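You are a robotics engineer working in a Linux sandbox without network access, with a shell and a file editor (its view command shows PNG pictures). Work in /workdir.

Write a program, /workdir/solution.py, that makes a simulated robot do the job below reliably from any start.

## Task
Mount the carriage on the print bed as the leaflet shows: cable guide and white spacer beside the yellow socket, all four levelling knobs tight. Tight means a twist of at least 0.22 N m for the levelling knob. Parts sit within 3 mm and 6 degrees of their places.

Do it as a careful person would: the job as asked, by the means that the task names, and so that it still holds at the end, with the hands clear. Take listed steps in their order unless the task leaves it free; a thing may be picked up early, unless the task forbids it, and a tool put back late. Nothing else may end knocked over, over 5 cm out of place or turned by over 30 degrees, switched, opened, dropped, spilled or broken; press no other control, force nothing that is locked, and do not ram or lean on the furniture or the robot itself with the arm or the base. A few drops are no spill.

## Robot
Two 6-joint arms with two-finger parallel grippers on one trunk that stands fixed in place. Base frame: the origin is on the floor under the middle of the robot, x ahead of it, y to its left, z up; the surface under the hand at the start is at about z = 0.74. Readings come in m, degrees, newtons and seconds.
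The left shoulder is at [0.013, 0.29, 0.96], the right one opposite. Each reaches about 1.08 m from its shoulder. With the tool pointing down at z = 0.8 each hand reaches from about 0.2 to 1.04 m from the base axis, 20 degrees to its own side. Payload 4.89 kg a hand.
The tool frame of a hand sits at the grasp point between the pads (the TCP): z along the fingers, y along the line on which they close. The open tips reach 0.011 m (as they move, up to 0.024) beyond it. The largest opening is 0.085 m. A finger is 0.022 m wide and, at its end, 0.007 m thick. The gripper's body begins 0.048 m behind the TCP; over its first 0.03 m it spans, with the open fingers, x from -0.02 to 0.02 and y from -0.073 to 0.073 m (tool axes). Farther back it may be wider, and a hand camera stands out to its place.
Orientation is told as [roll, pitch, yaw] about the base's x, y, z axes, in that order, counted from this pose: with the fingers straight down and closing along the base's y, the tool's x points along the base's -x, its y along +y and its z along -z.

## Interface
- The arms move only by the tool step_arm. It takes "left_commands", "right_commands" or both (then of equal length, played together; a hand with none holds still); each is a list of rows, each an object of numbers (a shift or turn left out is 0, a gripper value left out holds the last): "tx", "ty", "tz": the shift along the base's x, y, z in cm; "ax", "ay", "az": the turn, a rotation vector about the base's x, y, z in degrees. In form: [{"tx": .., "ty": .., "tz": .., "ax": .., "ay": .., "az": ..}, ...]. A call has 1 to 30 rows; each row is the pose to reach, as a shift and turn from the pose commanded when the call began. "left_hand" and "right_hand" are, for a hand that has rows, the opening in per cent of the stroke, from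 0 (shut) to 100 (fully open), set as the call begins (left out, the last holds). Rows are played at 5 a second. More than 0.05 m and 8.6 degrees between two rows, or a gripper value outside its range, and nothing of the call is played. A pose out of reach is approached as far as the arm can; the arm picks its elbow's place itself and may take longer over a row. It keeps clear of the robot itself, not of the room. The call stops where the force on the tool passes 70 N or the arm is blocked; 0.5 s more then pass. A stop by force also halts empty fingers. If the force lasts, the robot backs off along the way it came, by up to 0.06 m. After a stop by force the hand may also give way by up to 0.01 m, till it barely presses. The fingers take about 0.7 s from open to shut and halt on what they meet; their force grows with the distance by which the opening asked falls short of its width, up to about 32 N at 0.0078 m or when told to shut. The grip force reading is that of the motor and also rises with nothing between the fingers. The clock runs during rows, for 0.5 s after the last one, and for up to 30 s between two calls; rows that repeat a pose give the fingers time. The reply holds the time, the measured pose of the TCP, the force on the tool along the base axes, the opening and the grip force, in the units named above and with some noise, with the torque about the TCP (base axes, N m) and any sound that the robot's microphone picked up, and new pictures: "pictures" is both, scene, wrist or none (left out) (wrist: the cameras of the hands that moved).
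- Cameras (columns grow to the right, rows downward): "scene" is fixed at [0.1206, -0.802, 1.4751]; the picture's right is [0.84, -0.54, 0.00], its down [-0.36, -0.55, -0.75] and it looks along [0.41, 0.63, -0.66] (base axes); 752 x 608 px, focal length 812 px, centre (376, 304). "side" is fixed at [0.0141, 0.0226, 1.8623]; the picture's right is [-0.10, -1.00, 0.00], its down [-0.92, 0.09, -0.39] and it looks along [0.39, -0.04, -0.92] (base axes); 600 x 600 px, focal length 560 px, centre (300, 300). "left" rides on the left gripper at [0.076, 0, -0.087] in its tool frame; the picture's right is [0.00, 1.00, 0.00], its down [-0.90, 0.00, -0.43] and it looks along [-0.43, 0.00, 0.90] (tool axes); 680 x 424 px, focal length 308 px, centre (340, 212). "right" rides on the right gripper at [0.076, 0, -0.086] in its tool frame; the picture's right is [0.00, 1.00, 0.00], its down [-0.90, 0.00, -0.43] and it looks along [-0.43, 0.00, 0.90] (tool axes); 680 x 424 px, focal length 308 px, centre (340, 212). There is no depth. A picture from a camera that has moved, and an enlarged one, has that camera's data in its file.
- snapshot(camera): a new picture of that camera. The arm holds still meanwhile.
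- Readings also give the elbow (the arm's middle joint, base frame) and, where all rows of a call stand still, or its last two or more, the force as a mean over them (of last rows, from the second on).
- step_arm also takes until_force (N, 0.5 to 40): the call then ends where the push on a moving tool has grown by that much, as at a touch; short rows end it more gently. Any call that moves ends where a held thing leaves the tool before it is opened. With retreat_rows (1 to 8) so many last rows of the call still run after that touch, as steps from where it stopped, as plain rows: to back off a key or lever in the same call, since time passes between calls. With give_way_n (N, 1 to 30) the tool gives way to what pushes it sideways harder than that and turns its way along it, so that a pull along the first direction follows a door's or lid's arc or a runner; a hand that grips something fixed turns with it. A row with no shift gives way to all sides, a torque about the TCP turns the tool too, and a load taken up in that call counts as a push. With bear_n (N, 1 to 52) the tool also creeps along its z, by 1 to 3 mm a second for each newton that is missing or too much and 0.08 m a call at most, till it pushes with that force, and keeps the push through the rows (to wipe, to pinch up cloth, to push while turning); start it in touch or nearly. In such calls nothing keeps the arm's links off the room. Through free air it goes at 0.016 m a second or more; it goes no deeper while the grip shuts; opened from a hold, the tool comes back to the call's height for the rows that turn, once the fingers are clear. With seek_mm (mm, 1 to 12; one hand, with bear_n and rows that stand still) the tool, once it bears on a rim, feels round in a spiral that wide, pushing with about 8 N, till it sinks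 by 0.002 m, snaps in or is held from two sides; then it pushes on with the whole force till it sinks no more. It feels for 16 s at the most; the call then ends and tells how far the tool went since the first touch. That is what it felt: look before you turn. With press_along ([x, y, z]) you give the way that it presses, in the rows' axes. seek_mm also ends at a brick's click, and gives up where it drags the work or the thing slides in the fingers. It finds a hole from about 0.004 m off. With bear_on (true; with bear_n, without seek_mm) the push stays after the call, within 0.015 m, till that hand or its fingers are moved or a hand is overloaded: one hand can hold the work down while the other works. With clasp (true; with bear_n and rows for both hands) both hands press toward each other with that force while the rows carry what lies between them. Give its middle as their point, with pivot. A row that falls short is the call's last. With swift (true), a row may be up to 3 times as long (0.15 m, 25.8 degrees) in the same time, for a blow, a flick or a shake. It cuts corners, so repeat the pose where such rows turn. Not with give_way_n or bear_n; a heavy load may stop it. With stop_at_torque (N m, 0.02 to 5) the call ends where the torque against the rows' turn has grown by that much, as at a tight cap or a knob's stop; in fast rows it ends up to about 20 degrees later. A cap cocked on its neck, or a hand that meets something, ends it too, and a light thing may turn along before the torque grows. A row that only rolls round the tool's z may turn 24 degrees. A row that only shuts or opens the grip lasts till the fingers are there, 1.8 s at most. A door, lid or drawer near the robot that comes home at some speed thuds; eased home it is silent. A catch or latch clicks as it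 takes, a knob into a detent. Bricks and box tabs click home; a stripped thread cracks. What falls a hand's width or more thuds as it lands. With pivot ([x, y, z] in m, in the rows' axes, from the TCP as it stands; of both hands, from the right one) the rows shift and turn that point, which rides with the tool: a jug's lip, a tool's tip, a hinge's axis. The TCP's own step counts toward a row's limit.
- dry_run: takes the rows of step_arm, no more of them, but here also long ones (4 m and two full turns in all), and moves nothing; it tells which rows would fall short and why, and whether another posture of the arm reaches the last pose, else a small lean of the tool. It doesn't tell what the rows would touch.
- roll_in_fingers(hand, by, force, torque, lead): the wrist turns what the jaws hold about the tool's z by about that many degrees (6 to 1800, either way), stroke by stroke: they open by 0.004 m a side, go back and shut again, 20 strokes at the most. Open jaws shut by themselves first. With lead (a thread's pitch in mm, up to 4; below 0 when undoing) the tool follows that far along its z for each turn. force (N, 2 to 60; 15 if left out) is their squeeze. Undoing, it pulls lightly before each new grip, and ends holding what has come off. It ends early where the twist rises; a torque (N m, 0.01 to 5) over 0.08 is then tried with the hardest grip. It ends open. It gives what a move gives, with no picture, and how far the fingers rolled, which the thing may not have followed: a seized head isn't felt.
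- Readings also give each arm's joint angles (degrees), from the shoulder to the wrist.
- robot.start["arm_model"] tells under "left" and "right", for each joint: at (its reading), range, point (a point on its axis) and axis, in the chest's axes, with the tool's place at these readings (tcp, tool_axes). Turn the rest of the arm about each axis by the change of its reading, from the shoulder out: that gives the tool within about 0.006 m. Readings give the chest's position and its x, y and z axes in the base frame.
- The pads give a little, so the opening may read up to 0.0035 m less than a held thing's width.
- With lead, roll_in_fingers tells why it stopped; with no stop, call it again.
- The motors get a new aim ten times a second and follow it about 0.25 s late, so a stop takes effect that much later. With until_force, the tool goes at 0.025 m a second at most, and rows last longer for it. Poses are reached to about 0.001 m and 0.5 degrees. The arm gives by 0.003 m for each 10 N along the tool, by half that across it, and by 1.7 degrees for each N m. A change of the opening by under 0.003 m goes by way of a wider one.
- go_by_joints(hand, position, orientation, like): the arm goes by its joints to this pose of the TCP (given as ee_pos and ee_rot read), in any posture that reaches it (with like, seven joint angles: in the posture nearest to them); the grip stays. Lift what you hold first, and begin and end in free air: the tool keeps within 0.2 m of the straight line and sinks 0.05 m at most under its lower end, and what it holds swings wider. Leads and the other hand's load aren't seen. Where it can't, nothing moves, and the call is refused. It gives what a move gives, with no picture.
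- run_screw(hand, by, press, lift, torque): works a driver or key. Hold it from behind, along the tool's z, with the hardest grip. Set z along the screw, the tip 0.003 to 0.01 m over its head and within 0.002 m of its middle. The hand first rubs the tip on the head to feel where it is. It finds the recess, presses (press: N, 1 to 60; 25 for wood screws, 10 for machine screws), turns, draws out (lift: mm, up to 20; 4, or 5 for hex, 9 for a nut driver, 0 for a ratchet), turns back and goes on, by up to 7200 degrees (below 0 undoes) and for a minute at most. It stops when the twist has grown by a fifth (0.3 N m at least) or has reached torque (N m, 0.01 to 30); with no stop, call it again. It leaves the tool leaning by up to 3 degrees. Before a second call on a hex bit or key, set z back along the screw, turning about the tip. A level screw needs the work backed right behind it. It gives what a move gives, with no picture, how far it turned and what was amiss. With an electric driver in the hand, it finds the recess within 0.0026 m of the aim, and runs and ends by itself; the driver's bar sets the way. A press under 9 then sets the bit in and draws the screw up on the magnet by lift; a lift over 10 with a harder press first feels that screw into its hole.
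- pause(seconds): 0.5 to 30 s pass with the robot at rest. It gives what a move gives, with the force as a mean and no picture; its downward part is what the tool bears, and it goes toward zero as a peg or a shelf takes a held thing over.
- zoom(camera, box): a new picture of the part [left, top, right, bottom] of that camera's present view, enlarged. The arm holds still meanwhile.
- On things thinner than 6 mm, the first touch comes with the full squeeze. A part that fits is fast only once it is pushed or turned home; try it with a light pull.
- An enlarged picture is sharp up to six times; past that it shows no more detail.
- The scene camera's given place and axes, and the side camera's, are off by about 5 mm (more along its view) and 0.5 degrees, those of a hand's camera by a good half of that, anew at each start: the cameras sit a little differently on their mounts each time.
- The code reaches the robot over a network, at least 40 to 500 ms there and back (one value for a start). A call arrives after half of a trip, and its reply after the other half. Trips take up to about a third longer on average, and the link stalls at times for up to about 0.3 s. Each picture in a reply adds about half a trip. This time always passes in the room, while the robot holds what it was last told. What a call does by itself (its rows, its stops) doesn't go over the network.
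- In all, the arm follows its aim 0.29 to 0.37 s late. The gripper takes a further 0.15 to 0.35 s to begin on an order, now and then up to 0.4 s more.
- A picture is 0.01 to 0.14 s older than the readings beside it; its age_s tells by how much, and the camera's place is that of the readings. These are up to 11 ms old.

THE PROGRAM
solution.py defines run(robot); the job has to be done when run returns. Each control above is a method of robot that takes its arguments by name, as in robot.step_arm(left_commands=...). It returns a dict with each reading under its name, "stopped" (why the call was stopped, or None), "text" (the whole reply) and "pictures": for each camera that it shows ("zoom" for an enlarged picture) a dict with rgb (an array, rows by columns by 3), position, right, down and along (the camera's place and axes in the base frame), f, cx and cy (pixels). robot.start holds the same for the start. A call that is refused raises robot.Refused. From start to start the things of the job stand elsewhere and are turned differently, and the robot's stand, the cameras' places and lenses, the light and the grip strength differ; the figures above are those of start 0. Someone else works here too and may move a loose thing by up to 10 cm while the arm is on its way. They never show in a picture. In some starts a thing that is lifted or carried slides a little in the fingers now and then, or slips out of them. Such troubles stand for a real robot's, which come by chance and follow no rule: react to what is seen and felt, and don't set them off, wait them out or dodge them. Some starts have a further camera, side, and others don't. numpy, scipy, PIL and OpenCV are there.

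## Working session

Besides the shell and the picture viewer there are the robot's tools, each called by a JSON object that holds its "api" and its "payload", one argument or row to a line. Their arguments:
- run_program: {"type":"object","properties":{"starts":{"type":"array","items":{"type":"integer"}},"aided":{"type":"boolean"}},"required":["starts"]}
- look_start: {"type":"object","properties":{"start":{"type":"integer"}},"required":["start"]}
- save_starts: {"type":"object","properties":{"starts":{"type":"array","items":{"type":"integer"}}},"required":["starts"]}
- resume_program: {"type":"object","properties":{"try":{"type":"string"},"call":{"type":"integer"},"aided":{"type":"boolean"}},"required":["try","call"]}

Start 0 reads:
time: 0.0
left_ee_pos: [0.6233, 0.0743, 1.0168]
left_ee_rot: [0.0, 0.0, 0.0]
left_ft_force: [-0.5, -0.6, -0.1]
left_ft_torque: [-0.01, -0.03, 0.01]
left_width: 0.0855
left_grasp_force: 0.1
left_joint angles: [19.9, 23.0, 0.0, 80.6, 103.7, 90.0, 19.9]
left_elbow: [0.2162, 0.3566, 1.3505]
right_ee_pos: [0.6453, -0.4643, 1.0604]
right_ee_rot: [0.0, 0.0, 0.0]
right_ft_force: [0.4, 0.0, -0.2]
right_ft_torque: [-0.01, 0.03, 0.02]
right_width: 0.0854
right_grasp_force: 0.1
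right_joint angles: [-17.6, 11.7, 0.0, 89.1, 100.9, 90.0, -17.5]
right_elbow: [0.1455, -0.4375, 1.3764]
chest position: [0.0002, -0.0001, 0.9601]
chest axes: [[1.0, 0.0004, 0.0], [-0.0004, 1.0, 0.0], [0.0, 0.0, 1.0]]
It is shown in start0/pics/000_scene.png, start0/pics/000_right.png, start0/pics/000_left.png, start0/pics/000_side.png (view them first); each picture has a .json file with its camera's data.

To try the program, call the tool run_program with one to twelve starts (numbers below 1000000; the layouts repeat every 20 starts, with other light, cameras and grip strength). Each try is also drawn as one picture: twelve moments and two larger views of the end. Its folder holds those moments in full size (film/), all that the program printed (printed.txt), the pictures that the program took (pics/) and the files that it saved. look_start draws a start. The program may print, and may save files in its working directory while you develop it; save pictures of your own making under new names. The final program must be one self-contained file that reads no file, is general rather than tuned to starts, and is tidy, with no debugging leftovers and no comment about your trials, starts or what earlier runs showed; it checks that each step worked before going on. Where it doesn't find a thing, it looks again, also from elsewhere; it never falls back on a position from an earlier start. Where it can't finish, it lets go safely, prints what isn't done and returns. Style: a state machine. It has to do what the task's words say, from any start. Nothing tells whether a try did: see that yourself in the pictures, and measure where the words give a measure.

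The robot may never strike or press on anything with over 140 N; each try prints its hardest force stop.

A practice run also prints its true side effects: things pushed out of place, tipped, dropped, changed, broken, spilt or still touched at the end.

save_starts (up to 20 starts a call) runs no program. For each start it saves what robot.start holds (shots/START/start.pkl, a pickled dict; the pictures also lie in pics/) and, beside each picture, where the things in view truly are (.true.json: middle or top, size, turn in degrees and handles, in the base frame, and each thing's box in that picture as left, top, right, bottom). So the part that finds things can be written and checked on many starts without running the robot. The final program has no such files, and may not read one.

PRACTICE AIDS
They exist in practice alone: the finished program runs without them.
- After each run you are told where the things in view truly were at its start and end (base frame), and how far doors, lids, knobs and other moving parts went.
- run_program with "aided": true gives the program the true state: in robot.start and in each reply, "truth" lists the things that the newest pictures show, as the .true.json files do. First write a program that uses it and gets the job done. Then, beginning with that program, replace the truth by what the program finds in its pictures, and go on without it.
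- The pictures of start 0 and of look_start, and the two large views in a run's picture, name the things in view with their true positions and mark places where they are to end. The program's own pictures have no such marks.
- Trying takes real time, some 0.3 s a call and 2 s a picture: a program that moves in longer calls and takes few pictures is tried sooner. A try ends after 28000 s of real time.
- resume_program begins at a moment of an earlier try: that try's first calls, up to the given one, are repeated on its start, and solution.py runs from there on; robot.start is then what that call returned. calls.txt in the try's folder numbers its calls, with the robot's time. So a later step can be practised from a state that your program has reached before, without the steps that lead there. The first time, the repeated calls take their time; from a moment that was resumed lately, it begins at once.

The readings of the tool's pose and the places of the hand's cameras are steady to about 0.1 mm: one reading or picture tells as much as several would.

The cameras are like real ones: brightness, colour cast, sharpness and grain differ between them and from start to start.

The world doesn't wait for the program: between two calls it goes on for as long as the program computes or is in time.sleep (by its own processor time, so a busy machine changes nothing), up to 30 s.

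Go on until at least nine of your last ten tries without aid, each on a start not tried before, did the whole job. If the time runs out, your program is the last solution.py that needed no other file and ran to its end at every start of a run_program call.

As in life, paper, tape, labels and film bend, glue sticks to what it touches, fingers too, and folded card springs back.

```bash
cd /workdir; ls -laR . | head -50; cat start0/pics/*.json; nproc; free -g; python3 -c "import cv2, scipy, numpy; print(cv2.__version__, scipy.__version__, numpy.__version__)"
```

```text
.:
total 16
drwxr-xr-x  4 agent agent 4096 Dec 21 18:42 .
drwxr-xr-x 22 root  root  4096 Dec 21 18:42 ..
drwxr-xr-x  2 agent agent 4096 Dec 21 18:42 pics
drwxr-xr-x  3 agent agent 4096 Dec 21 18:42 start0

./pics:
total 8
drwxr-xr-x 2 agent agent 4096 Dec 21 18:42 .
drwxr-xr-x 4 agent agent 4096 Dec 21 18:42 ..

./start0:
total 12
drwxr-xr-x 3 agent agent 4096 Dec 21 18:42 .
drwxr-xr-x 4 agent agent 4096 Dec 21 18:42 ..
drwxr-xr-x 2 agent agent 4096 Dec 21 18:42 pics

./start0/pics:
total 1816
drwxr-xr-x 2 agent agent   4096 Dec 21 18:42 .
drwxr-xr-x 3 agent agent   4096 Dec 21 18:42 ..
-rw-r--r-- 1 agent agent    194 Jan  1  1970 000_left.json
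-rw-r--r-- 1 agent agent 360344 Jan  1  1970 000_left.png
-rw-r--r-- 1 agent agent    197 Jan  1  1970 000_right.json
-rw-r--r-- 1 agent agent 372435 Jan  1  1970 000_right.png
-rw-r--r-- 1 agent agent    198 Jan  1  1970 000_scene.json
-rw-r--r-- 1 agent agent 636198 Jan  1  1970 000_scene.png
-rw-r--r-- 1 agent agent    199 Jan  1  1970 000_side.json
-rw-r--r-- 1 agent agent 460536 Jan  1  1970 000_side.png
{"position": [0.5465, 0.0742, 1.1033], "right": [0.001, 1.0, -0.0006], "down": [0.903, -0.0007, 0.4295], "along": [0.4295, -0.0009, -0.903], "f": 307.9, "cx": 340.0, "cy": 212.0, "age_s": 0.043}{"position": [0.5692, -0.4642, 1.1466], "right": [0.0015, 1.0, 0.0001], "down": [0.9029, -0.0014, 0.4298], "along": [0.4298, -0.0005, -0.9029], "f": 307.9, "cx": 340.0, "cy": 212.0, "age_s": 0.041}{"position": [0.1206, -0.802, 1.4751], "right": [0.8385, -0.5448, 0.0], "down": [-0.3574, -0.5501, -0.7547], "along": [0.4112, 0.6329, -0.6561], "f": 811.7, "cx": 376.0, "cy": 304.0, "age_s": 0.023}{"position": [0.0141, 0.0226, 1.8623], "right": [-0.0971, -0.9953, 0.0], "down": [-0.9165, 0.0894, -0.3899], "along": [0.3881, -0.0379, -0.9209], "f": 560.2, "cx": 300.0, "cy": 300.0, "age_s": 0.019}2
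               total        used        free      shared  buff/cache   available
Mem:               3           0           3           0           0           3
Swap:              0           0           0
4.12.0 1.16.1 2.3.5
```

View /workdir/start0/pics/000_scene.png

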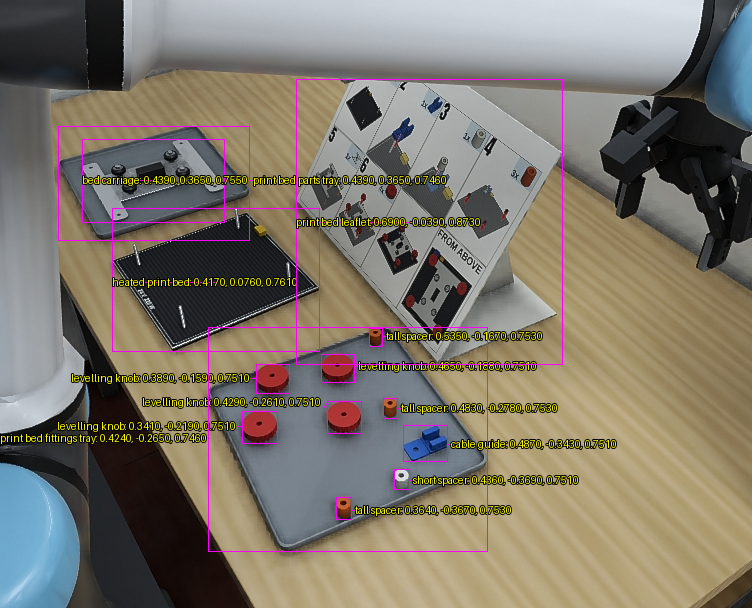

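View /workdir/start0/pics/000_right.png

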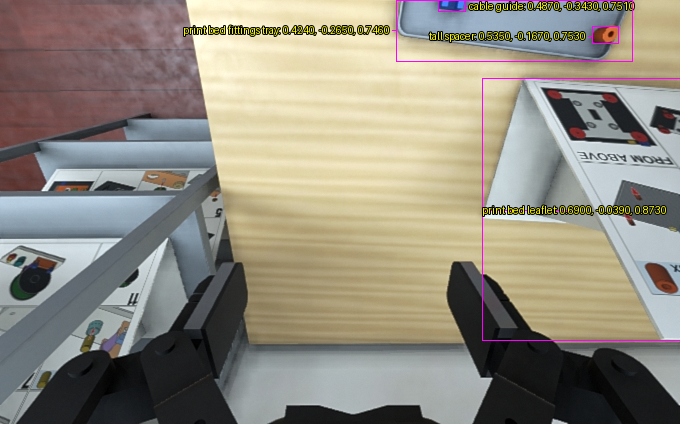

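View /workdir/start0/pics/000_left.png

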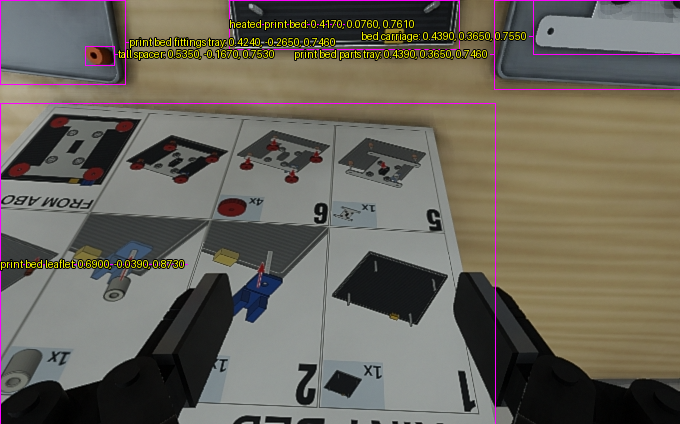

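View /workdir/start0/pics/000_side.png

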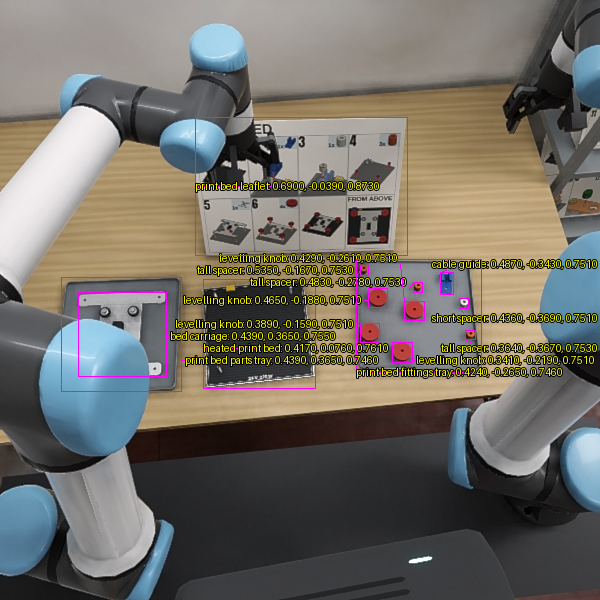

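{"api": "save_starts", "payload": {
  "starts": [0,1,2,3,4,5,6,7,8,9,10,11,12,13,14,15,16,17,18,19]
}}

```text
shots/0: start.pkl, pics/000_scene.true.json, pics/000_right.true.json, pics/000_left.true.json, pics/000_side.true.json
shots/1: start.pkl, pics/000_scene.true.json, pics/000_right.true.json, pics/000_left.true.json, pics/000_side.true.json
shots/2: start.pkl, pics/000_scene.true.json, pics/000_right.true.json, pics/000_left.true.json, pics/000_side.true.json
shots/3: start.pkl, pics/000_scene.true.json, pics/000_right.true.json, pics/000_left.true.json, pics/000_side.true.json
shots/4: start.pkl, pics/000_scene.true.json, pics/000_right.true.json, pics/000_left.true.json, pics/000_side.true.json
shots/5: start.pkl, pics/000_scene.true.json, pics/000_right.true.json, pics/000_left.true.json, pics/000_side.true.json
shots/6: start.pkl, pics/000_scene.true.json, pics/000_right.true.json, pics/000_left.true.json, pics/000_side.true.json
shots/7: start.pkl, pics/000_scene.true.json, pics/000_right.true.json, pics/000_left.true.json, pics/000_side.true.json
shots/8: start.pkl, pics/000_scene.true.json, pics/000_right.true.json, pics/000_left.true.json, pics/000_side.true.json
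shots/9: start.pkl, pics/000_scene.true.json, pics/000_right.true.json, pics/000_left.true.json, pics/000_side.true.json
shots/10: start.pkl, pics/000_scene.true.json, pics/000_right.true.json, pics/000_left.true.json, pics/000_side.true.json
shots/11: start.pkl, pics/000_scene.true.json, pics/000_right.true.json, pics/000_left.true.json, pics/000_side.true.json
shots/12: start.pkl, pics/000_scene.true.json, pics/000_right.true.json, pics/000_left.true.json, pics/000_side.true.json
shots/13: start.pkl, pics/000_scene.true.json, pics/000_right.true.json, pics/000_left.true.json, pics/000_side.true.json
shots/14: start.pkl, pics/000_scene.true.json, pics/000_right.true.json, pics/000_left.true.json, pics/000_side.true.json
shots/15: start.pkl, pics/000_scene.true.json, pics/000_right.true.json, pics/000_left.true.json, pics/000_side.true.json
shots/16: start.pkl, pics/000_scene.true.json, pics/000_right.true.json, pics/000_left.true.json, pics/000_side.true.json
shots/17: start.pkl, pics/000_scene.true.json, pics/000_right.true.json, pics/000_left.true.json, pics/000_side.true.json
shots/18: start.pkl, pics/000_scene.true.json, pics/000_right.true.json, pics/000_left.true.json, pics/000_side.true.json
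shots/19: start.pkl, pics/000_scene.true.json, pics/000_right.true.json, pics/000_left.true.json, pics/000_side.true.json
```

```bash
cd /workdir; ls shots/0 shots/0/pics; cat shots/0/pics/000_scene.true.json; python3 -c "
import pickle
s=pickle.load(open('shots/0/start.pkl','rb'))
for k,v in s.items():
    if k=='pictures':
        for c,p in v.items():
            print(c,{a:(b if a!='rgb' else b.shape) for a,b in p.items()})
    else: print(k,repr(v))
"
```

```text
shots/0:
pics
start.pkl

shots/0/pics:
000_left.json
000_left.png
000_left.true.json
000_right.json
000_right.png
000_right.true.json
000_scene.json
000_scene.png
000_scene.true.json
000_side.json
000_side.png
000_side.true.json
{"time_s": 0.0, "things": [{"name": "heated print bed", "centre": [0.417, 0.076, 0.761], "size": [0.22, 0.22, 0.043], "yaw": -89.0, "tilt": 0, "foot_top_z": [0.74, 0.783], "box": [112, 208, 319, 351]}, {"name": "cable guide", "centre": [0.487, -0.343, 0.751], "size": [0.024, 0.045, 0.015], "yaw": -97.0, "tilt": 0, "foot_top_z": [0.744, 0.759], "box": [403, 425, 447, 461]}, {"name": "short spacer", "centre": [0.436, -0.369, 0.751], "size": [0.016, 0.016, 0.015], "yaw": -72.0, "tilt": 0, "foot_top_z": [0.744, 0.759], "box": [394, 469, 409, 489]}, {"name": "tall spacer", "centre": [0.535, -0.167, 0.753], "size": [0.016, 0.016, 0.018], "yaw": -80.0, "tilt": 0, "foot_top_z": [0.744, 0.762], "box": [369, 328, 382, 346]}, {"name": "tall spacer", "centre": [0.483, -0.278, 0.753], "size": [0.016, 0.016, 0.018], "yaw": -42.0, "tilt": 0, "foot_top_z": [0.744, 0.762], "box": [383, 398, 397, 418]}, {"name": "tall spacer", "centre": [0.364, -0.367, 0.753], "size": [0.016, 0.016, 0.018], "yaw": 87.0, "tilt": 0, "foot_top_z": [0.744, 0.762], "box": [336, 497, 351, 519]}, {"name": "bed carriage",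 "centre": [0.439, 0.365, 0.755], "size": [0.186, 0.186, 0.022], "yaw": -93.0, "tilt": 0, "foot_top_z": [0.744, 0.766], "box": [82, 139, 224, 222]}, {"name": "levelling knob", "centre": [0.389, -0.159, 0.751], "size": [0.04, 0.04, 0.015], "yaw": -21.0, "tilt": 0, "foot_top_z": [0.744, 0.759], "box": [256, 364, 289, 393]}, {"name": "levelling knob", "centre": [0.341, -0.219, 0.751], "size": [0.04, 0.04, 0.015], "yaw": -60.0, "tilt": 0, "foot_top_z": [0.744, 0.759], "box": [242, 411, 277, 443]}, {"name": "levelling knob", "centre": [0.465, -0.188, 0.751], "size": [0.04, 0.04, 0.015], "yaw": 70.0, "tilt": 0, "foot_top_z": [0.744, 0.759], "box": [321, 354, 354, 382]}, {"name": "levelling knob", "centre": [0.429, -0.261, 0.751], "size": [0.04, 0.04, 0.015], "yaw": -97.0, "tilt": 0, "foot_top_z": [0.744, 0.759], "box": [327, 401, 361, 433]}, {"name": "print bed leaflet", "centre": [0.69, -0.039, 0.873], "size": [0.42, 0.193, 0.265], "yaw": -94.0, "tilt": 0, "foot_top_z": [0.74, 1.005], "box": [296, 79, 562, 364]}, {"name": "print bed fittings tray", "centre": [0.424, -0.265, 0.746], "size": [0.25, 0.25, 0.012], "yaw": -97.0, "tilt": 0, "foot_top_z": [0.74, 0.752], "box": [208, 327, 487, 551]}, {"name": "print bed parts tray", "centre": [0.439, 0.365, 0.746], "size": [0.25, 0.25, 0.012], "yaw": -93.0, "tilt": 0, "foot_top_z": [0.74, 0.752], "box": [58, 126, 249, 240]}]}stopped None
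text 'time: 0.0\nleft_ee_pos: [0.6233, 0.0743, 1.0168]\nleft_ee_rot: [0.0, 0.0, 0.0]\nleft_ft_force: [-0.5, -0.6, -0.1]\nleft_ft_torque: [-0.01, -0.03, 0.01]\nleft_width: 0.0855\nleft_grasp_force: 0.1\nleft_joint angles: [19.9, 23.0, 0.0, 80.6, 103.7, 90.0, 19.9]\nleft_elbow: [0.2162, 0.3566, 1.3505]\nright_ee_pos: [0.6453, -0.4643, 1.0604]\nright_ee_rot: [0.0, 0.0, 0.0]\nright_ft_force: [0.4, 0.0, -0.2]\nright_ft_torque: [-0.01, 0.03, 0.02]\nright_width: 0.0854\nright_grasp_force: 0.1\nright_joint angles: [-17.6, 11.7, 0.0, 89.1, 100.9, 90.0, -17.5]\nright_elbow: [0.1455, -0.4375, 1.3764]\nchest position: [0.0002, -0.0001, 0.9601]\nchest axes: [[1.0, 0.0004, 0.0], [-0.0004, 1.0, 0.0], [0.0, 0.0, 1.0]]'
time 0.0
left_ee_pos [0.6233, 0.0743, 1.0168]
left_ee_rot [0.0, 0.0, 0.0]
left_ft_force [-0.5, -0.6, -0.1]
left_ft_torque [-0.01, -0.03, 0.01]
left_width 0.0855
left_grasp_force 0.1
left_joint angles [19.9, 23.0, 0.0, 80.6, 103.7, 90.0, 19.9]
left_elbow [0.2162, 0.3566, 1.3505]
right_ee_pos [0.6453, -0.4643, 1.0604]
right_ee_rot [0.0, 0.0, 0.0]
right_ft_force [0.4, 0.0, -0.2]
right_ft_torque [-0.01, 0.03, 0.02]
right_width 0.0854
right_grasp_force 0.1
right_joint angles [-17.6, 11.7, 0.0, 89.1, 100.9, 90.0, -17.5]
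right_elbow [0.1455, -0.4375, 1.3764]
chest position [0.0002, -0.0001, 0.9601]
chest axes [[1.0, 0.0004, 0.0], [-0.0004, 1.0, 0.0], [0.0, 0.0, 1.0]]
scene {'position': array([ 0.1206, -0.802 ,  1.4751]), 'right': array([ 0.8385, -0.5448,  0.    ]), 'down': array([-0.3574, -0.5501, -0.7547]), 'along': array([ 0.4112,  0.6329, -0.6561]), 'f': 811.7, 'cx': 376.0, 'cy': 304.0, 'age_s': 0.023, 'rgb': (608, 752, 3)}
right {'position': array([ 0.5692, -0.4642,  1.1466]), 'right': array([1.5e-03, 1.0e+00, 1.0e-04]), 'down': array([ 0.9029, -0.0014,  0.4298]), 'along': array([ 4.298e-01, -5.000e-04, -9.029e-01]), 'f': 307.9, 'cx': 340.0, 'cy': 212.0, 'age_s': 0.041, 'rgb': (424, 680, 3)}
left {'position': array([0.5465, 0.0742, 1.1033]), 'right': array([ 1.e-03,  1.e+00, -6.e-04]), 'down': array([ 9.030e-01, -7.000e-04,  4.295e-01]), 'along': array([ 4.295e-01, -9.000e-04, -9.030e-01]), 'f': 307.9, 'cx': 340.0, 'cy': 212.0, 'age_s': 0.043, 'rgb': (424, 680, 3)}
side {'position': array([0.0141, 0.0226, 1.8623]), 'right': array([-0.0971, -0.9953,  0.    ]), 'down': array([-0.9165,  0.0894, -0.3899]), 'along': array([ 0.3881, -0.0379, -0.9209]), 'f': 560.2, 'cx': 300.0, 'cy': 300.0, 'age_s': 0.019, 'rgb': (600, 600, 3)}
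arm_model {'left': {'at': [19.86, 23.01, 0.0, 80.65, 103.67, 89.98, 19.88], 'range': [[-170.0, 170.0], [-95.0, 112.0], [0.0, 0.0], [2.0, 164.0], [-66.0, 273.0], [-170.0, 170.0], [-175.0, 175.0]], 'point': [[0.06, 0.42, 0.0], [0.0131, 0.2902, 0.0], [0.0131, 0.2902, 0.0], [0.2139, 0.357, 0.3912], [0.5722, 0.2276, 0.2986], [0.529, 0.1081, 0.2986], [0.6231, 0.0741, 0.1986]], 'axis': [[0.0, 0.0, -1.0], [0.3397, 0.9405, 0.0], [0.0, 0.0, 0.0], [0.3397, 0.9405, 0.0], [-0.3397, -0.9405, 0.0], [0.9405, -0.3397, 0.0002], [-0.0001, 0.0003, 1.0]], 'slides': [False, False, False, False, False, False, False], 'tcp': [0.6231, 0.0741, 0.0566], 'tool_axes': [[-1.0, -0.0003, -0.0001], [-0.0003, 1.0, -0.0003], [0.0001, -0.0003, -1.0]]}, 'right': {'at': [-17.57, 11.7, 0.0, 89.14, 100.87, 89.97, -17.54], 'range': [[-170.0, 170.0], [-95.0, 112.0], [0.0, 0.0], [2.0, 164.0], [-66.0, 273.0], [-170.0, 170.0], [-175.0, 175.0]], 'point': [[0.06, -0.42, 0.0], [0.1017, -0.2884, 0.0], [0.1017, -0.2884, 0.0], [0.1443, -0.4393, 0.4162], [0.5113, -0.5556, 0.3424], [0.5497, -0.4345, 0.3424], [0.6451, -0.4646, 0.2425]], 'axis': [[0.0, 0.0, 1.0], [0.3019, 0.9534, 0.0], [0.0, 0.0, 0.0], [0.3019, 0.9534, 0.0], [-0.3019, -0.9534, 0.0], [-0.9534, 0.3019, -0.0004], [0.0006, 0.0003, -1.0]], 'slides': [False, False, False, False, False, False, False], 'tcp': [0.6451, -0.4646, 0.1004], 'tool_axes': [[-1.0, 0.0005, -0.0006], [0.0005, 1.0, 0.0003], [0.0006, 0.0003, -1.0]]}}
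```

```bash
cd /workdir; cat > /tmp/summ.py <<'E'
import pickle, json, glob, numpy as np
for i in range(20):
    s=pickle.load(open(f'shots/{i}/start.pkl','rb'))
    th={}
    for f in glob.glob(f'shots/{i}/pics/*.true.json'):
        for t in json.load(open(f))['things']:
            th[(t['name'],tuple(t['centre']))]=t
    print('==',i,s['left_ee_pos'],s['left_ee_rot'],s['right_ee_pos'],s['right_ee_rot'],s['chest position'],list(s['pictures']),'scene',s['pictures']['scene']['position'],s['pictures']['scene']['f'],s['pictures']['left']['f'],s['pictures']['right']['f'])
    for k,t in sorted(th.items()):
        if 'knob' in k[0] or 'spacer' in k[0]: continue
        print('   ',t['name'],t['centre'],t['size'],t['yaw'],t['tilt'],t['foot_top_z'])
    print('   ',[(k[0][:5],k[1][:2]) for k in sorted(th) if 'knob' in k[0] or 'spacer' in k[0]])
E
python3 /tmp/summ.py
```

```text
== 0 [0.6233, 0.0743, 1.0168] [0.0, 0.0, 0.0] [0.6453, -0.4643, 1.0604] [0.0, 0.0, 0.0] [0.0002, -0.0001, 0.9601] ['scene', 'right', 'left', 'side'] scene [ 0.1206 -0.802   1.4751] 811.7 307.9 307.9
    bed carriage [0.439, 0.365, 0.755] [0.186, 0.186, 0.022] -93.0 0 [0.744, 0.766]
    cable guide [0.487, -0.343, 0.751] [0.024, 0.045, 0.015] -97.0 0 [0.744, 0.759]
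    heated print bed [0.417, 0.076, 0.761] [0.22, 0.22, 0.043] -89.0 0 [0.74, 0.783]
    print bed fittings tray [0.424, -0.265, 0.746] [0.25, 0.25, 0.012] -97.0 0 [0.74, 0.752]
    print bed leaflet [0.69, -0.039, 0.873] [0.42, 0.193, 0.265] -94.0 0 [0.74, 1.005]
    print bed parts tray [0.439, 0.365, 0.746] [0.25, 0.25, 0.012] -93.0 0 [0.74, 0.752]
    [('level', (0.341, -0.219)), ('level', (0.389, -0.159)), ('level', (0.429, -0.261)), ('level', (0.465, -0.188)), ('short', (0.436, -0.369)), ('tall ', (0.364, -0.367)), ('tall ', (0.483, -0.278)), ('tall ', (0.535, -0.167))]
== 1 [0.5535, 0.0877, 1.0258] [0.0, 0.0, 0.0] [0.5342, -0.321, 1.0495] [0.0, 0.0, 0.0] [-0.0001, -0.0001, 0.96] ['scene', 'right', 'left', 'side'] scene [-0.0463 -0.6682  1.4413] 743.9 307.9 307.9
    bed carriage [0.428, 0.378, 0.755] [0.186, 0.186, 0.022] -99.0 0 [0.744, 0.766]
    cable guide [0.351, -0.446, 0.747] [0.024, 0.045, 0.015] -77.0 0 [0.74, 0.755]
    heated print bed [0.412, 0.05, 0.761] [0.22, 0.22, 0.043] 14.0 0 [0.74, 0.783]
    print bed fittings tray [0.421, -0.237, 0.746] [0.25, 0.25, 0.012] -90.0 0 [0.74, 0.752]
    print bed leaflet [0.72, 0.041, 0.873] [0.42, 0.193, 0.265] -87.0 0 [0.74, 1.005]
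    print bed parts tray [0.428, 0.378, 0.746] [0.25, 0.25, 0.012] -99.0 0 [0.74, 0.752]
    [('level', (0.351, -0.162)), ('level', (0.353, -0.262)), ('level', (0.426, -0.232)), ('level', (0.443, -0.146)), ('short', (0.451, -0.35)), ('tall ', (0.375, -0.374)), ('tall ', (0.481, -0.246)), ('tall ', (0.572, -0.149))]
== 2 [0.5429, 0.1387, 1.0089] [0.0, 0.0, 0.0] [0.543, -0.3559, 0.993] [0.0, 0.0, 0.0] [0.0001, -0.0002, 0.9599] ['scene', 'right', 'left', 'side'] scene [ 0.5657 -0.7344  1.3702] 618.4 307.9 307.9
    bed carriage [0.653, 0.379, 0.755] [0.186, 0.186, 0.022] -94.0 0 [0.744, 0.766]
    cable guide [0.709, -0.294, 0.751] [0.024, 0.045, 0.015] -133.0 0 [0.744, 0.759]
    heated print bed [0.635, 0.073, 0.761] [0.22, 0.22, 0.043] -95.0 0 [0.74, 0.783]
    print bed fittings tray [0.648, -0.214, 0.746] [0.25, 0.25, 0.012] -88.0 0 [0.74, 0.752]
    print bed parts tray [0.653, 0.379, 0.746] [0.25, 0.25, 0.012] -94.0 0 [0.74, 0.752]
    [('level', (0.548, -0.236)), ('level', (0.551, -0.139)), ('level', (0.61, -0.224)), ('level', (0.647, -0.12)), ('short', (0.684, -0.348)), ('tall ', (0.581, -0.287)), ('tall ', (0.734, -0.237)), ('tall ', (0.796, -0.095))]
== 3 [0.5691, 0.2995, 1.0022] [0.0, 0.0, 0.0] [0.5367, -0.162, 1.0821] [0.0, 0.0, 0.0] [0.0002, -0.0001, 0.96] ['scene', 'right', 'left', 'side'] scene [-0.0414 -0.6001  1.4543] 835.2 307.9 307.9
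    bed carriage [0.419, 0.481, 0.755] [0.186, 0.186, 0.022] -99.0 0 [0.744, 0.766]
    cable guide [0.512, -0.187, 0.751] [0.024, 0.045, 0.015] -99.0 0 [0.744, 0.759]
    heated print bed [0.397, 0.171, 0.761] [0.22, 0.22, 0.043] -96.0 0 [0.74, 0.783]
    print bed fittings tray [0.421, -0.137, 0.746] [0.25, 0.25, 0.012] -90.0 0 [0.74, 0.752]
    print bed leaflet [0.693, 0.068, 0.873] [0.42, 0.193, 0.265] -87.0 0 [0.74, 1.005]
    print bed parts tray [0.419, 0.481, 0.746] [0.25, 0.25, 0.012] -99.0 0 [0.74, 0.752]
    [('level', (0.319, -0.156)), ('level', (0.329, -0.035)), ('level', (0.426, -0.132)), ('level', (0.448, -0.063)), ('short', (0.299, -0.302)), ('tall ', (0.373, -0.331)), ('tall ', (0.509, -0.073)), ('tall ', (0.555, -0.129))]
== 4 [0.4678, -0.0783, 1.0614] [0.0, 0.0, 0.0] [0.4208, -0.6319, 1.0425] [0.0, -0.1, 0.0] [-0.0002, -0.0001, 0.96] ['scene', 'right', 'left', 'side'] scene [ 0.0421 -0.9546  1.3799] 721.3 307.9 307.9
    bed carriage [0.342, 0.25, 0.755] [0.186, 0.186, 0.022] -94.0 0 [0.744, 0.766]
    cable guide [0.441, -0.526, 0.747] [0.024, 0.045, 0.015] -84.0 0 [0.74, 0.755]
    heated print bed [0.411, -0.06, 0.761] [0.22, 0.22, 0.043] -89.0 0 [0.74, 0.783]
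    print bed fittings tray [0.371, -0.337, 0.746] [0.25, 0.25, 0.012] -90.0 0 [0.74, 0.752]
    print bed leaflet [0.66, 0.055, 0.873] [0.42, 0.193, 0.265] -88.0 0 [0.74, 1.005]
    [('level', (0.275, -0.314)), ('level', (0.306, -0.247)), ('level', (0.362, -0.349)), ('level', (0.378, -0.235)), ('short', (0.328, -0.532)), ('tall ', (0.235, -0.402)), ('tall ', (0.507, -0.357)), ('tall ', (0.508, -0.225))]
== 5 [0.6483, 0.1677, 1.0051] [0.0, 0.0, 0.0] [0.6388, -0.4601, 1.0263] [0.0, 0.0, 0.0] [-0.0, -0.0, 0.96] ['scene', 'right', 'left', 'side'] scene [ 1.0463 -0.5607  1.4413] 657.3 307.9 307.9
    bed carriage [0.63, 0.313, 0.755] [0.186, 0.186, 0.022] -93.0 0 [0.744, 0.766]
    cable guide [0.685, -0.382, 0.751] [0.024, 0.045, 0.015] -90.0 0 [0.744, 0.759]
    heated print bed [0.634, 0.014, 0.761] [0.22, 0.22, 0.043] -80.0 0 [0.74, 0.783]
    print bed fittings tray [0.613, -0.311, 0.746] [0.25, 0.25, 0.012] -90.0 0 [0.74, 0.752]
    print bed leaflet [0.891, 0.004, 0.873] [0.42, 0.193, 0.265] -89.0 0 [0.74, 1.005]
    print bed parts tray [0.63, 0.313, 0.746] [0.25, 0.25, 0.012] -93.0 0 [0.74, 0.752]
    [('level', (0.512, -0.3)), ('level', (0.544, -0.212)), ('level', (0.618, -0.306)), ('level', (0.619, -0.236)), ('short', (0.639, -0.353)), ('tall ', (0.569, -0.404)), ('tall ', (0.688, -0.146)), ('tall ', (0.698, -0.292))]
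== 6 [0.5276, 0.1895, 1.0069] [0.0, 0.0, 0.0] [0.5495, -0.3867, 0.9782] [0.0, 0.0, 0.0] [0.0001, -0.0001, 0.96] ['scene', 'right', 'left', 'side'] scene [ 1.1647 -0.5064  1.4089] 659.1 307.9 307.9
    bed carriage [0.664, 0.39, 0.755] [0.186, 0.186, 0.022] -157.0 0 [0.744, 0.766]
    cable guide [0.757, -0.343, 0.751] [0.024, 0.045, 0.015] -79.0 0 [0.744, 0.759]
    heated print bed [0.65, 0.042, 0.761] [0.22, 0.22, 0.043] -75.0 0 [0.74, 0.783]
    print bed fittings tray [0.671, -0.237, 0.746] [0.25, 0.25, 0.012] -90.0 0 [0.74, 0.752]
    print bed parts tray [0.674, 0.381, 0.746] [0.25, 0.25, 0.012] -78.0 0 [0.74, 0.752]
    [('level', (0.576, -0.139)), ('level', (0.601, -0.232)), ('level', (0.634, -0.16)), ('level', (0.676, -0.232)), ('short', (0.583, -0.372)), ('tall ', (0.533, -0.318)), ('tall ', (0.741, -0.178)), ('tall ', (0.782, -0.25))]
== 7 [0.5321, 0.1764, 1.029] [0.0, 0.0, 0.0] [0.5214, -0.2057, 1.0849] [0.0, 0.0, 0.0] [0.0, 0.0, 0.9601] ['scene', 'right', 'left', 'side'] scene [-0.0151 -0.6826  1.3915] 808.4 307.9 307.9
    bed carriage [0.43, 0.428, 0.755] [0.186, 0.186, 0.022] -93.0 0 [0.744, 0.766]
    cable guide [0.65, -0.317, 0.747] [0.024, 0.045, 0.015] 53.0 0 [0.74, 0.755]
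    heated print bed [0.398, 0.083, 0.761] [0.22, 0.22, 0.043] -1.0 0 [0.74, 0.783]
    print bed fittings tray [0.421, -0.187, 0.746] [0.25, 0.25, 0.012] -90.0 0 [0.74, 0.752]
    print bed leaflet [0.725, 0.116, 0.873] [0.42, 0.193, 0.265] -90.0 0 [0.74, 1.005]
    print bed parts tray [0.43, 0.428, 0.746] [0.25, 0.25, 0.012] -93.0 0 [0.74, 0.752]
    [('level', (0.348, -0.096)), ('level', (0.351, -0.182)), ('level', (0.41, -0.097)), ('level', (0.414, -0.203)), ('short', (0.407, -0.299)), ('tall ', (0.319, -0.241)), ('tall ', (0.464, -0.116)), ('tall ', (0.652, -0.13))]
== 8 [0.644, 0.2159, 0.9774] [0.0, 0.0, 0.0] [0.6441, -0.321, 1.0576] [0.0, 0.0, 0.0] [-0.0, -0.0, 0.9601] ['scene', 'right', 'left', 'side'] scene [ 0.2049 -0.8262  1.8427] 835.2 307.9 307.9
    bed carriage [0.394, 0.453, 0.755] [0.186, 0.186, 0.022] -86.0 0 [0.744, 0.766]
    cable guide [0.521, -0.216, 0.751] [0.024, 0.045, 0.015] 29.0 0 [0.744, 0.759]
    heated print bed [0.389, 0.133, 0.761] [0.22, 0.22, 0.043] -88.0 0 [0.74, 0.783]
    print bed fittings tray [0.421, -0.137, 0.746] [0.25, 0.25, 0.012] -90.0 0 [0.74, 0.752]
    print bed leaflet [0.719, 0.227, 0.873] [0.42, 0.193, 0.265] -85.0 0 [0.74, 1.005]
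    print bed parts tray [0.394, 0.453, 0.746] [0.25, 0.25, 0.012] -86.0 0 [0.74, 0.752]
    [('level', (0.331, -0.054)), ('level', (0.351, -0.132)), ('level', (0.415, -0.109)), ('level', (0.433, -0.17)), ('short', (0.561, -0.295)), ('tall ', (0.323, -0.217)), ('tall ', (0.507, -0.077)), ('tall ', (0.622, -0.095))]
== 9 [0.6157, 0.1899, 1.0057] [0.0, 0.0, 0.0] [0.594, -0.2669, 1.0072] [0.0, 0.0, 0.0] [0.0001, -0.0, 0.96] ['scene', 'right', 'left', 'side'] scene [ 0.0918 -0.6603  1.4097] 835.2 307.9 307.9
    bed carriage [0.389, 0.412, 0.755] [0.186, 0.186, 0.022] -91.0 0 [0.744, 0.766]
    cable guide [0.517, -0.24, 0.751] [0.024, 0.045, 0.015] 85.0 0 [0.744, 0.759]
    heated print bed [0.394, 0.135, 0.761] [0.22, 0.22, 0.043] -95.0 0 [0.74, 0.783]
    print bed fittings tray [0.421, -0.137, 0.746] [0.25, 0.25, 0.012] -90.0 0 [0.74, 0.752]
    print bed leaflet [0.707, 0.262, 0.873] [0.42, 0.193, 0.265] -76.0 0 [0.74, 1.005]
    print bed parts tray [0.389, 0.412, 0.746] [0.25, 0.25, 0.012] -91.0 0 [0.74, 0.752]
    [('level', (0.321, -0.077)), ('level', (0.351, -0.132)), ('level', (0.413, -0.149)), ('level', (0.483, -0.062)), ('short', (0.506, -0.313)), ('tall ', (0.392, -0.248)), ('tall ', (0.503, -0.138)), ('tall ', (0.574, -0.086))]
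== 10 [0.5234, 0.2008, 1.0493] [0.0, 0.0, 0.0] [0.5711, -0.356, 1.0641] [0.0, 0.0, 0.0] [-0.0001, -0.0001, 0.96] ['scene', 'right', 'left', 'side'] scene [ 0.5249 -0.8986  1.2091] 707.3 307.9 307.9
    bed carriage [0.367, 0.382, 0.755] [0.186, 0.186, 0.022] -78.0 0 [0.744, 0.766]
    cable guide [0.567, -0.387, 0.747] [0.024, 0.045, 0.015] 41.0 0 [0.74, 0.755]
    heated print bed [0.392, 0.066, 0.761] [0.22, 0.22, 0.043] 92.0 0 [0.74, 0.783]
    print bed fittings tray [0.352, -0.216, 0.746] [0.25, 0.25, 0.012] -89.0 0 [0.74, 0.752]
    print bed leaflet [0.635, 0.102, 0.873] [0.42, 0.193, 0.265] -91.0 0 [0.74, 1.005]
    print bed parts tray [0.367, 0.382, 0.746] [0.25, 0.25, 0.012] -78.0 0 [0.74, 0.752]
    [('level', (0.281, -0.142)), ('level', (0.282, -0.212)), ('level', (0.352, -0.195)), ('level', (0.356, -0.141)), ('short', (0.413, -0.236)), ('tall ', (0.249, -0.424)), ('tall ', (0.463, -0.15)), ('tall ', (0.563, -0.212))]
== 11 [0.6274, 0.133, 1.0615] [0.0, 0.0, 0.0] [0.624, -0.3565, 1.0041] [0.0, 0.0, 0.0] [-0.0001, 0.0001, 0.9599] ['scene', 'right', 'left', 'side'] scene [0.0551 0.5319 1.3945] 835.2 307.9 307.9
    bed carriage [0.633, 0.341, 0.755] [0.186, 0.186, 0.022] -90.0 0 [0.744, 0.766]
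    cable guide [0.743, -0.307, 0.751] [0.024, 0.045, 0.015] -90.0 0 [0.744, 0.759]
    heated print bed [0.654, 0.067, 0.761] [0.22, 0.22, 0.043] -95.0 0 [0.74, 0.783]
    print bed fittings tray [0.671, -0.237, 0.746] [0.25, 0.25, 0.012] -90.0 0 [0.74, 0.752]
    print bed leaflet [0.968, 0.057, 0.873] [0.42, 0.193, 0.265] -80.0 0 [0.74, 1.005]
    print bed parts tray [0.633, 0.341, 0.746] [0.25, 0.25, 0.012] -90.0 0 [0.74, 0.752]
    [('level', (0.601, -0.232)), ('level', (0.603, -0.137)), ('level', (0.689, -0.256)), ('level', (0.704, -0.182)), ('short', (0.714, -0.372)), ('tall ', (0.608, -0.351)), ('tall ', (0.753, -0.094)), ('tall ', (0.81, -0.274))]
== 12 [0.6243, 0.1555, 1.0724] [0.0, 0.0, 0.0] [0.5691, -0.3176, 1.0461] [0.0, 0.0, 0.0] [0.0001, 0.0001, 0.9601] ['scene', 'right', 'left', 'side'] scene [ 0.977  -0.3148  1.6738] 676.9 307.9 307.9
    bed carriage [0.639, 0.359, 0.755] [0.186, 0.186, 0.022] -95.0 0 [0.744, 0.766]
    cable guide [0.704, -0.28, 0.751] [0.024, 0.045, 0.015] 141.0 0 [0.744, 0.759]
    heated print bed [0.61, 0.081, 0.761] [0.22, 0.22, 0.043] -84.0 0 [0.74, 0.783]
    print bed fittings tray [0.621, -0.187, 0.746] [0.25, 0.25, 0.012] -90.0 0 [0.74, 0.752]
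    print bed leaflet [0.907, 0.073, 0.873] [0.42, 0.193, 0.265] -96.0 0 [0.74, 1.005]
    print bed parts tray [0.639, 0.359, 0.746] [0.25, 0.25, 0.012] -95.0 0 [0.74, 0.752]
    [('level', (0.551, -0.182)), ('level', (0.551, -0.112)), ('level', (0.626, -0.112)), ('level', (0.628, -0.207)), ('short', (0.682, -0.389)), ('tall ', (0.543, -0.242)), ('tall ', (0.709, -0.154)), ('tall ', (0.771, -0.204))]
== 13 [0.5517, 0.098, 1.076] [0.0, 0.0, 0.0] [0.4546, -0.3857, 1.041] [-0.2, -0.1, 0.1] [-0.0001, -0.0, 0.9599] ['scene', 'right', 'left', 'side'] scene [ 0.0512 -0.8284  1.3035] 811.4 307.9 307.9
    bed carriage [0.362, 0.34, 0.755] [0.186, 0.186, 0.022] -106.0 0 [0.744, 0.766]
    cable guide [0.506, -0.419, 0.747] [0.024, 0.045, 0.015] -105.0 0 [0.74, 0.755]
    heated print bed [0.348, 0.019, 0.761] [0.22, 0.22, 0.043] -87.0 0 [0.74, 0.783]
    print bed fittings tray [0.371, -0.237, 0.746] [0.25, 0.25, 0.012] -90.0 0 [0.74, 0.752]
    print bed leaflet [0.681, 0.007, 0.873] [0.42, 0.193, 0.265] -100.0 0 [0.74, 1.005]
    [('level', (0.3, -0.253)), ('level', (0.309, -0.143)), ('level', (0.376, -0.232)), ('level', (0.376, -0.162)), ('short', (0.37, -0.336)), ('tall ', (0.218, -0.285)), ('tall ', (0.458, -0.259)), ('tall ', (0.523, -0.208))]
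== 14 [0.554, 0.0849, 1.0403] [0.0, 0.0, 0.0] [0.491, -0.3889, 0.9804] [0.0, 0.0, 0.0] [-0.0001, -0.0001, 0.9601] ['scene', 'right', 'left', 'side'] scene [ 0.8946 -0.2515  1.6173] 761.2 307.9 307.9
    bed carriage [0.415, 0.293, 0.755] [0.186, 0.186, 0.022] -100.0 0 [0.744, 0.766]
    cable guide [0.493, -0.357, 0.751] [0.024, 0.045, 0.015] -90.0 0 [0.744, 0.759]
    heated print bed [0.4, -0.003, 0.761] [0.22, 0.22, 0.043] 12.0 0 [0.74, 0.783]
    print bed fittings tray [0.421, -0.287, 0.746] [0.25, 0.25, 0.012] -90.0 0 [0.74, 0.752]
    print bed leaflet [0.727, -0.037, 0.873] [0.42, 0.193, 0.265] -98.0 0 [0.74, 1.005]
    print bed parts tray [0.415, 0.293, 0.746] [0.25, 0.25, 0.012] -100.0 0 [0.74, 0.752]
    [('level', (0.351, -0.282)), ('level', (0.355, -0.189)), ('level', (0.426, -0.282)), ('level', (0.475, -0.192)), ('short', (0.419, -0.425)), ('tall ', (0.376, -0.389)), ('tall ', (0.521, -0.299)), ('tall ', (0.573, -0.248))]
== 15 [0.547, 0.1222, 1.0207] [0.0, 0.0, 0.1] [0.5432, -0.3113, 1.0829] [0.0, 0.0, 0.0] [0.0, 0.0001, 0.96] ['scene', 'right', 'left', 'side'] scene [ 0.2122 -0.6958  1.5054] 632.3 307.9 307.9
    bed carriage [0.363, 0.421, 0.755] [0.186, 0.186, 0.022] -95.0 0 [0.744, 0.766]
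    cable guide [0.552, -0.336, 0.747] [0.024, 0.045, 0.015] 45.0 0 [0.74, 0.755]
    heated print bed [0.382, 0.1, 0.761] [0.22, 0.22, 0.043] 82.0 0 [0.74, 0.783]
    print bed fittings tray [0.371, -0.187, 0.746] [0.25, 0.25, 0.012] -90.0 0 [0.74, 0.752]
    print bed leaflet [0.666, 0.026, 0.873] [0.42, 0.193, 0.265] -103.0 0 [0.74, 1.005]
    print bed parts tray [0.363, 0.421, 0.746] [0.25, 0.25, 0.012] -95.0 0 [0.74, 0.752]
    [('level', (0.271, -0.092)), ('level', (0.301, -0.182)), ('level', (0.378, -0.241)), ('level', (0.409, -0.087)), ('short', (0.423, -0.294)), ('tall ', (0.441, -0.237)), ('tall ', (0.452, -0.39)), ('tall ', (0.485, -0.107))]
== 16 [0.5583, 0.2578, 1.0455] [0.0, 0.0, 0.0] [0.7049, -0.3651, 0.9796] [0.0, 0.0, 0.0] [0.0001, -0.0001, 0.96] ['scene', 'right', 'left', 'side'] scene [ 0.0872 -0.6288  1.3716] 835.2 307.9 307.9
    bed carriage [0.589, 0.368, 0.755] [0.186, 0.186, 0.022] -85.0 0 [0.744, 0.766]
    cable guide [0.592, -0.395, 0.747] [0.024, 0.045, 0.015] -72.0 0 [0.74, 0.755]
    heated print bed [0.648, 0.092, 0.761] [0.22, 0.22, 0.043] -88.0 0 [0.74, 0.783]
    print bed fittings tray [0.59, -0.176, 0.746] [0.25, 0.25, 0.012] -85.0 0 [0.74, 0.752]
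    print bed leaflet [0.912, 0.119, 0.873] [0.42, 0.193, 0.265] -98.0 0 [0.74, 1.005]
    print bed parts tray [0.589, 0.368, 0.746] [0.25, 0.25, 0.012] -85.0 0 [0.74, 0.752]
    [('level', (0.52, -0.177)), ('level', (0.532, -0.106)), ('level', (0.589, -0.101)), ('level', (0.594, -0.171)), ('short', (0.628, -0.326)), ('tall ', (0.504, -0.323)), ('tall ', (0.633, -0.062)), ('tall ', (0.663, -0.163))]
== 17 [0.5379, 0.1578, 1.0701] [0.0, 0.0, 0.0] [0.5134, -0.3552, 1.0252] [0.0, 0.0, 0.0] [-0.0001, -0.0001, 0.96] ['scene', 'right', 'left', 'side'] scene [ 0.8453 -0.1511  1.6509] 677.5 307.9 307.9
    bed carriage [0.416, 0.343, 0.755] [0.186, 0.186, 0.022] -94.0 0 [0.744, 0.766]
    cable guide [0.506, -0.297, 0.751] [0.024, 0.045, 0.015] -133.0 0 [0.744, 0.759]
    heated print bed [0.439, 0.058, 0.761] [0.22, 0.22, 0.043] 17.0 0 [0.74, 0.783]
    print bed fittings tray [0.423, -0.24, 0.746] [0.25, 0.25, 0.012] -90.0 0 [0.74, 0.752]
    print bed leaflet [0.715, 0.113, 0.873] [0.42, 0.193, 0.265] -96.0 0 [0.74, 1.005]
    print bed parts tray [0.416, 0.343, 0.746] [0.25, 0.25, 0.012] -94.0 0 [0.74, 0.752]
    [('level', (0.321, -0.165)), ('level', (0.353, -0.235)), ('level', (0.413, -0.248)), ('level', (0.441, -0.138)), ('short', (0.403, -0.332)), ('tall ', (0.285, -0.36)), ('tall ', (0.508, -0.221)), ('tall ', (0.529, -0.134))]
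== 18 [0.5597, 0.0289, 1.0363] [0.0, 0.0, 0.0] [0.505, -0.4211, 0.9754] [0.0, 0.0, 0.0] [0.0002, 0.0001, 0.9598] ['scene', 'right', 'left', 'side'] scene [-0.0691 -0.7054  1.3965] 678.9 307.9 307.9
    bed carriage [0.355, 0.308, 0.755] [0.186, 0.186, 0.022] -77.0 0 [0.744, 0.766]
    cable guide [0.476, -0.391, 0.751] [0.024, 0.045, 0.015] -166.0 0 [0.744, 0.759]
    heated print bed [0.369, 0.004, 0.761] [0.22, 0.22, 0.043] -106.0 0 [0.74, 0.783]
    print bed fittings tray [0.377, -0.31, 0.746] [0.25, 0.25, 0.012] -84.0 0 [0.74, 0.752]
    print bed leaflet [0.638, -0.066, 0.873] [0.42, 0.193, 0.265] -87.0 0 [0.74, 1.005]
    [('level', (0.3, -0.242)), ('level', (0.307, -0.311)), ('level', (0.358, -0.211)), ('level', (0.381, -0.304)), ('short', (0.397, -0.412)), ('tall ', (0.348, -0.392)), ('tall ', (0.455, -0.189)), ('tall ', (0.474, -0.323))]
== 19 [0.555, 0.0788, 1.0348] [0.0, 0.0, 0.0] [0.4758, -0.4719, 0.9916] [0.0, 0.0, 0.0] [0.0, 0.0, 0.9602] ['scene', 'right', 'left', 'side'] scene [ 0.81   -0.5483  1.4989] 624.0 307.9 307.9
    bed carriage [0.39, 0.308, 0.755] [0.186, 0.186, 0.022] -86.0 0 [0.744, 0.766]
    cable guide [0.434, -0.408, 0.747] [0.024, 0.045, 0.015] 97.0 0 [0.74, 0.755]
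    heated print bed [0.362, 0.028, 0.761] [0.22, 0.22, 0.043] -91.0 0 [0.74, 0.783]
    print bed fittings tray [0.368, -0.266, 0.746] [0.25, 0.25, 0.012] -91.0 0 [0.74, 0.752]
    print bed leaflet [0.659, 0.097, 0.873] [0.42, 0.193, 0.265] -96.0 0 [0.74, 1.005]
    print bed parts tray [0.39, 0.308, 0.746] [0.25, 0.25, 0.012] -86.0 0 [0.74, 0.752]
    [('level', (0.279, -0.189)), ('level', (0.298, -0.26)), ('level', (0.36, -0.263)), ('level', (0.374, -0.191)), ('short', (0.388, -0.367)), ('tall ', (0.334, -0.426)), ('tall ', (0.443, -0.237)), ('tall ', (0.477, -0.28))]
```

```bash
cd /workdir; python3 -c "
from PIL import Image
for part in range(2):
    W=Image.new('RGB',(4*470,3*380))
    for j in range(10):
        i=part*10+j
        im=Image.open(f'shots/{i}/pics/000_scene.png').resize((470,380))
        W.paste(im,((j%4)*470,(j//4)*380))
    W.save(f'/tmp/scenes{part}.png')
"
```

```text
(no output)
```

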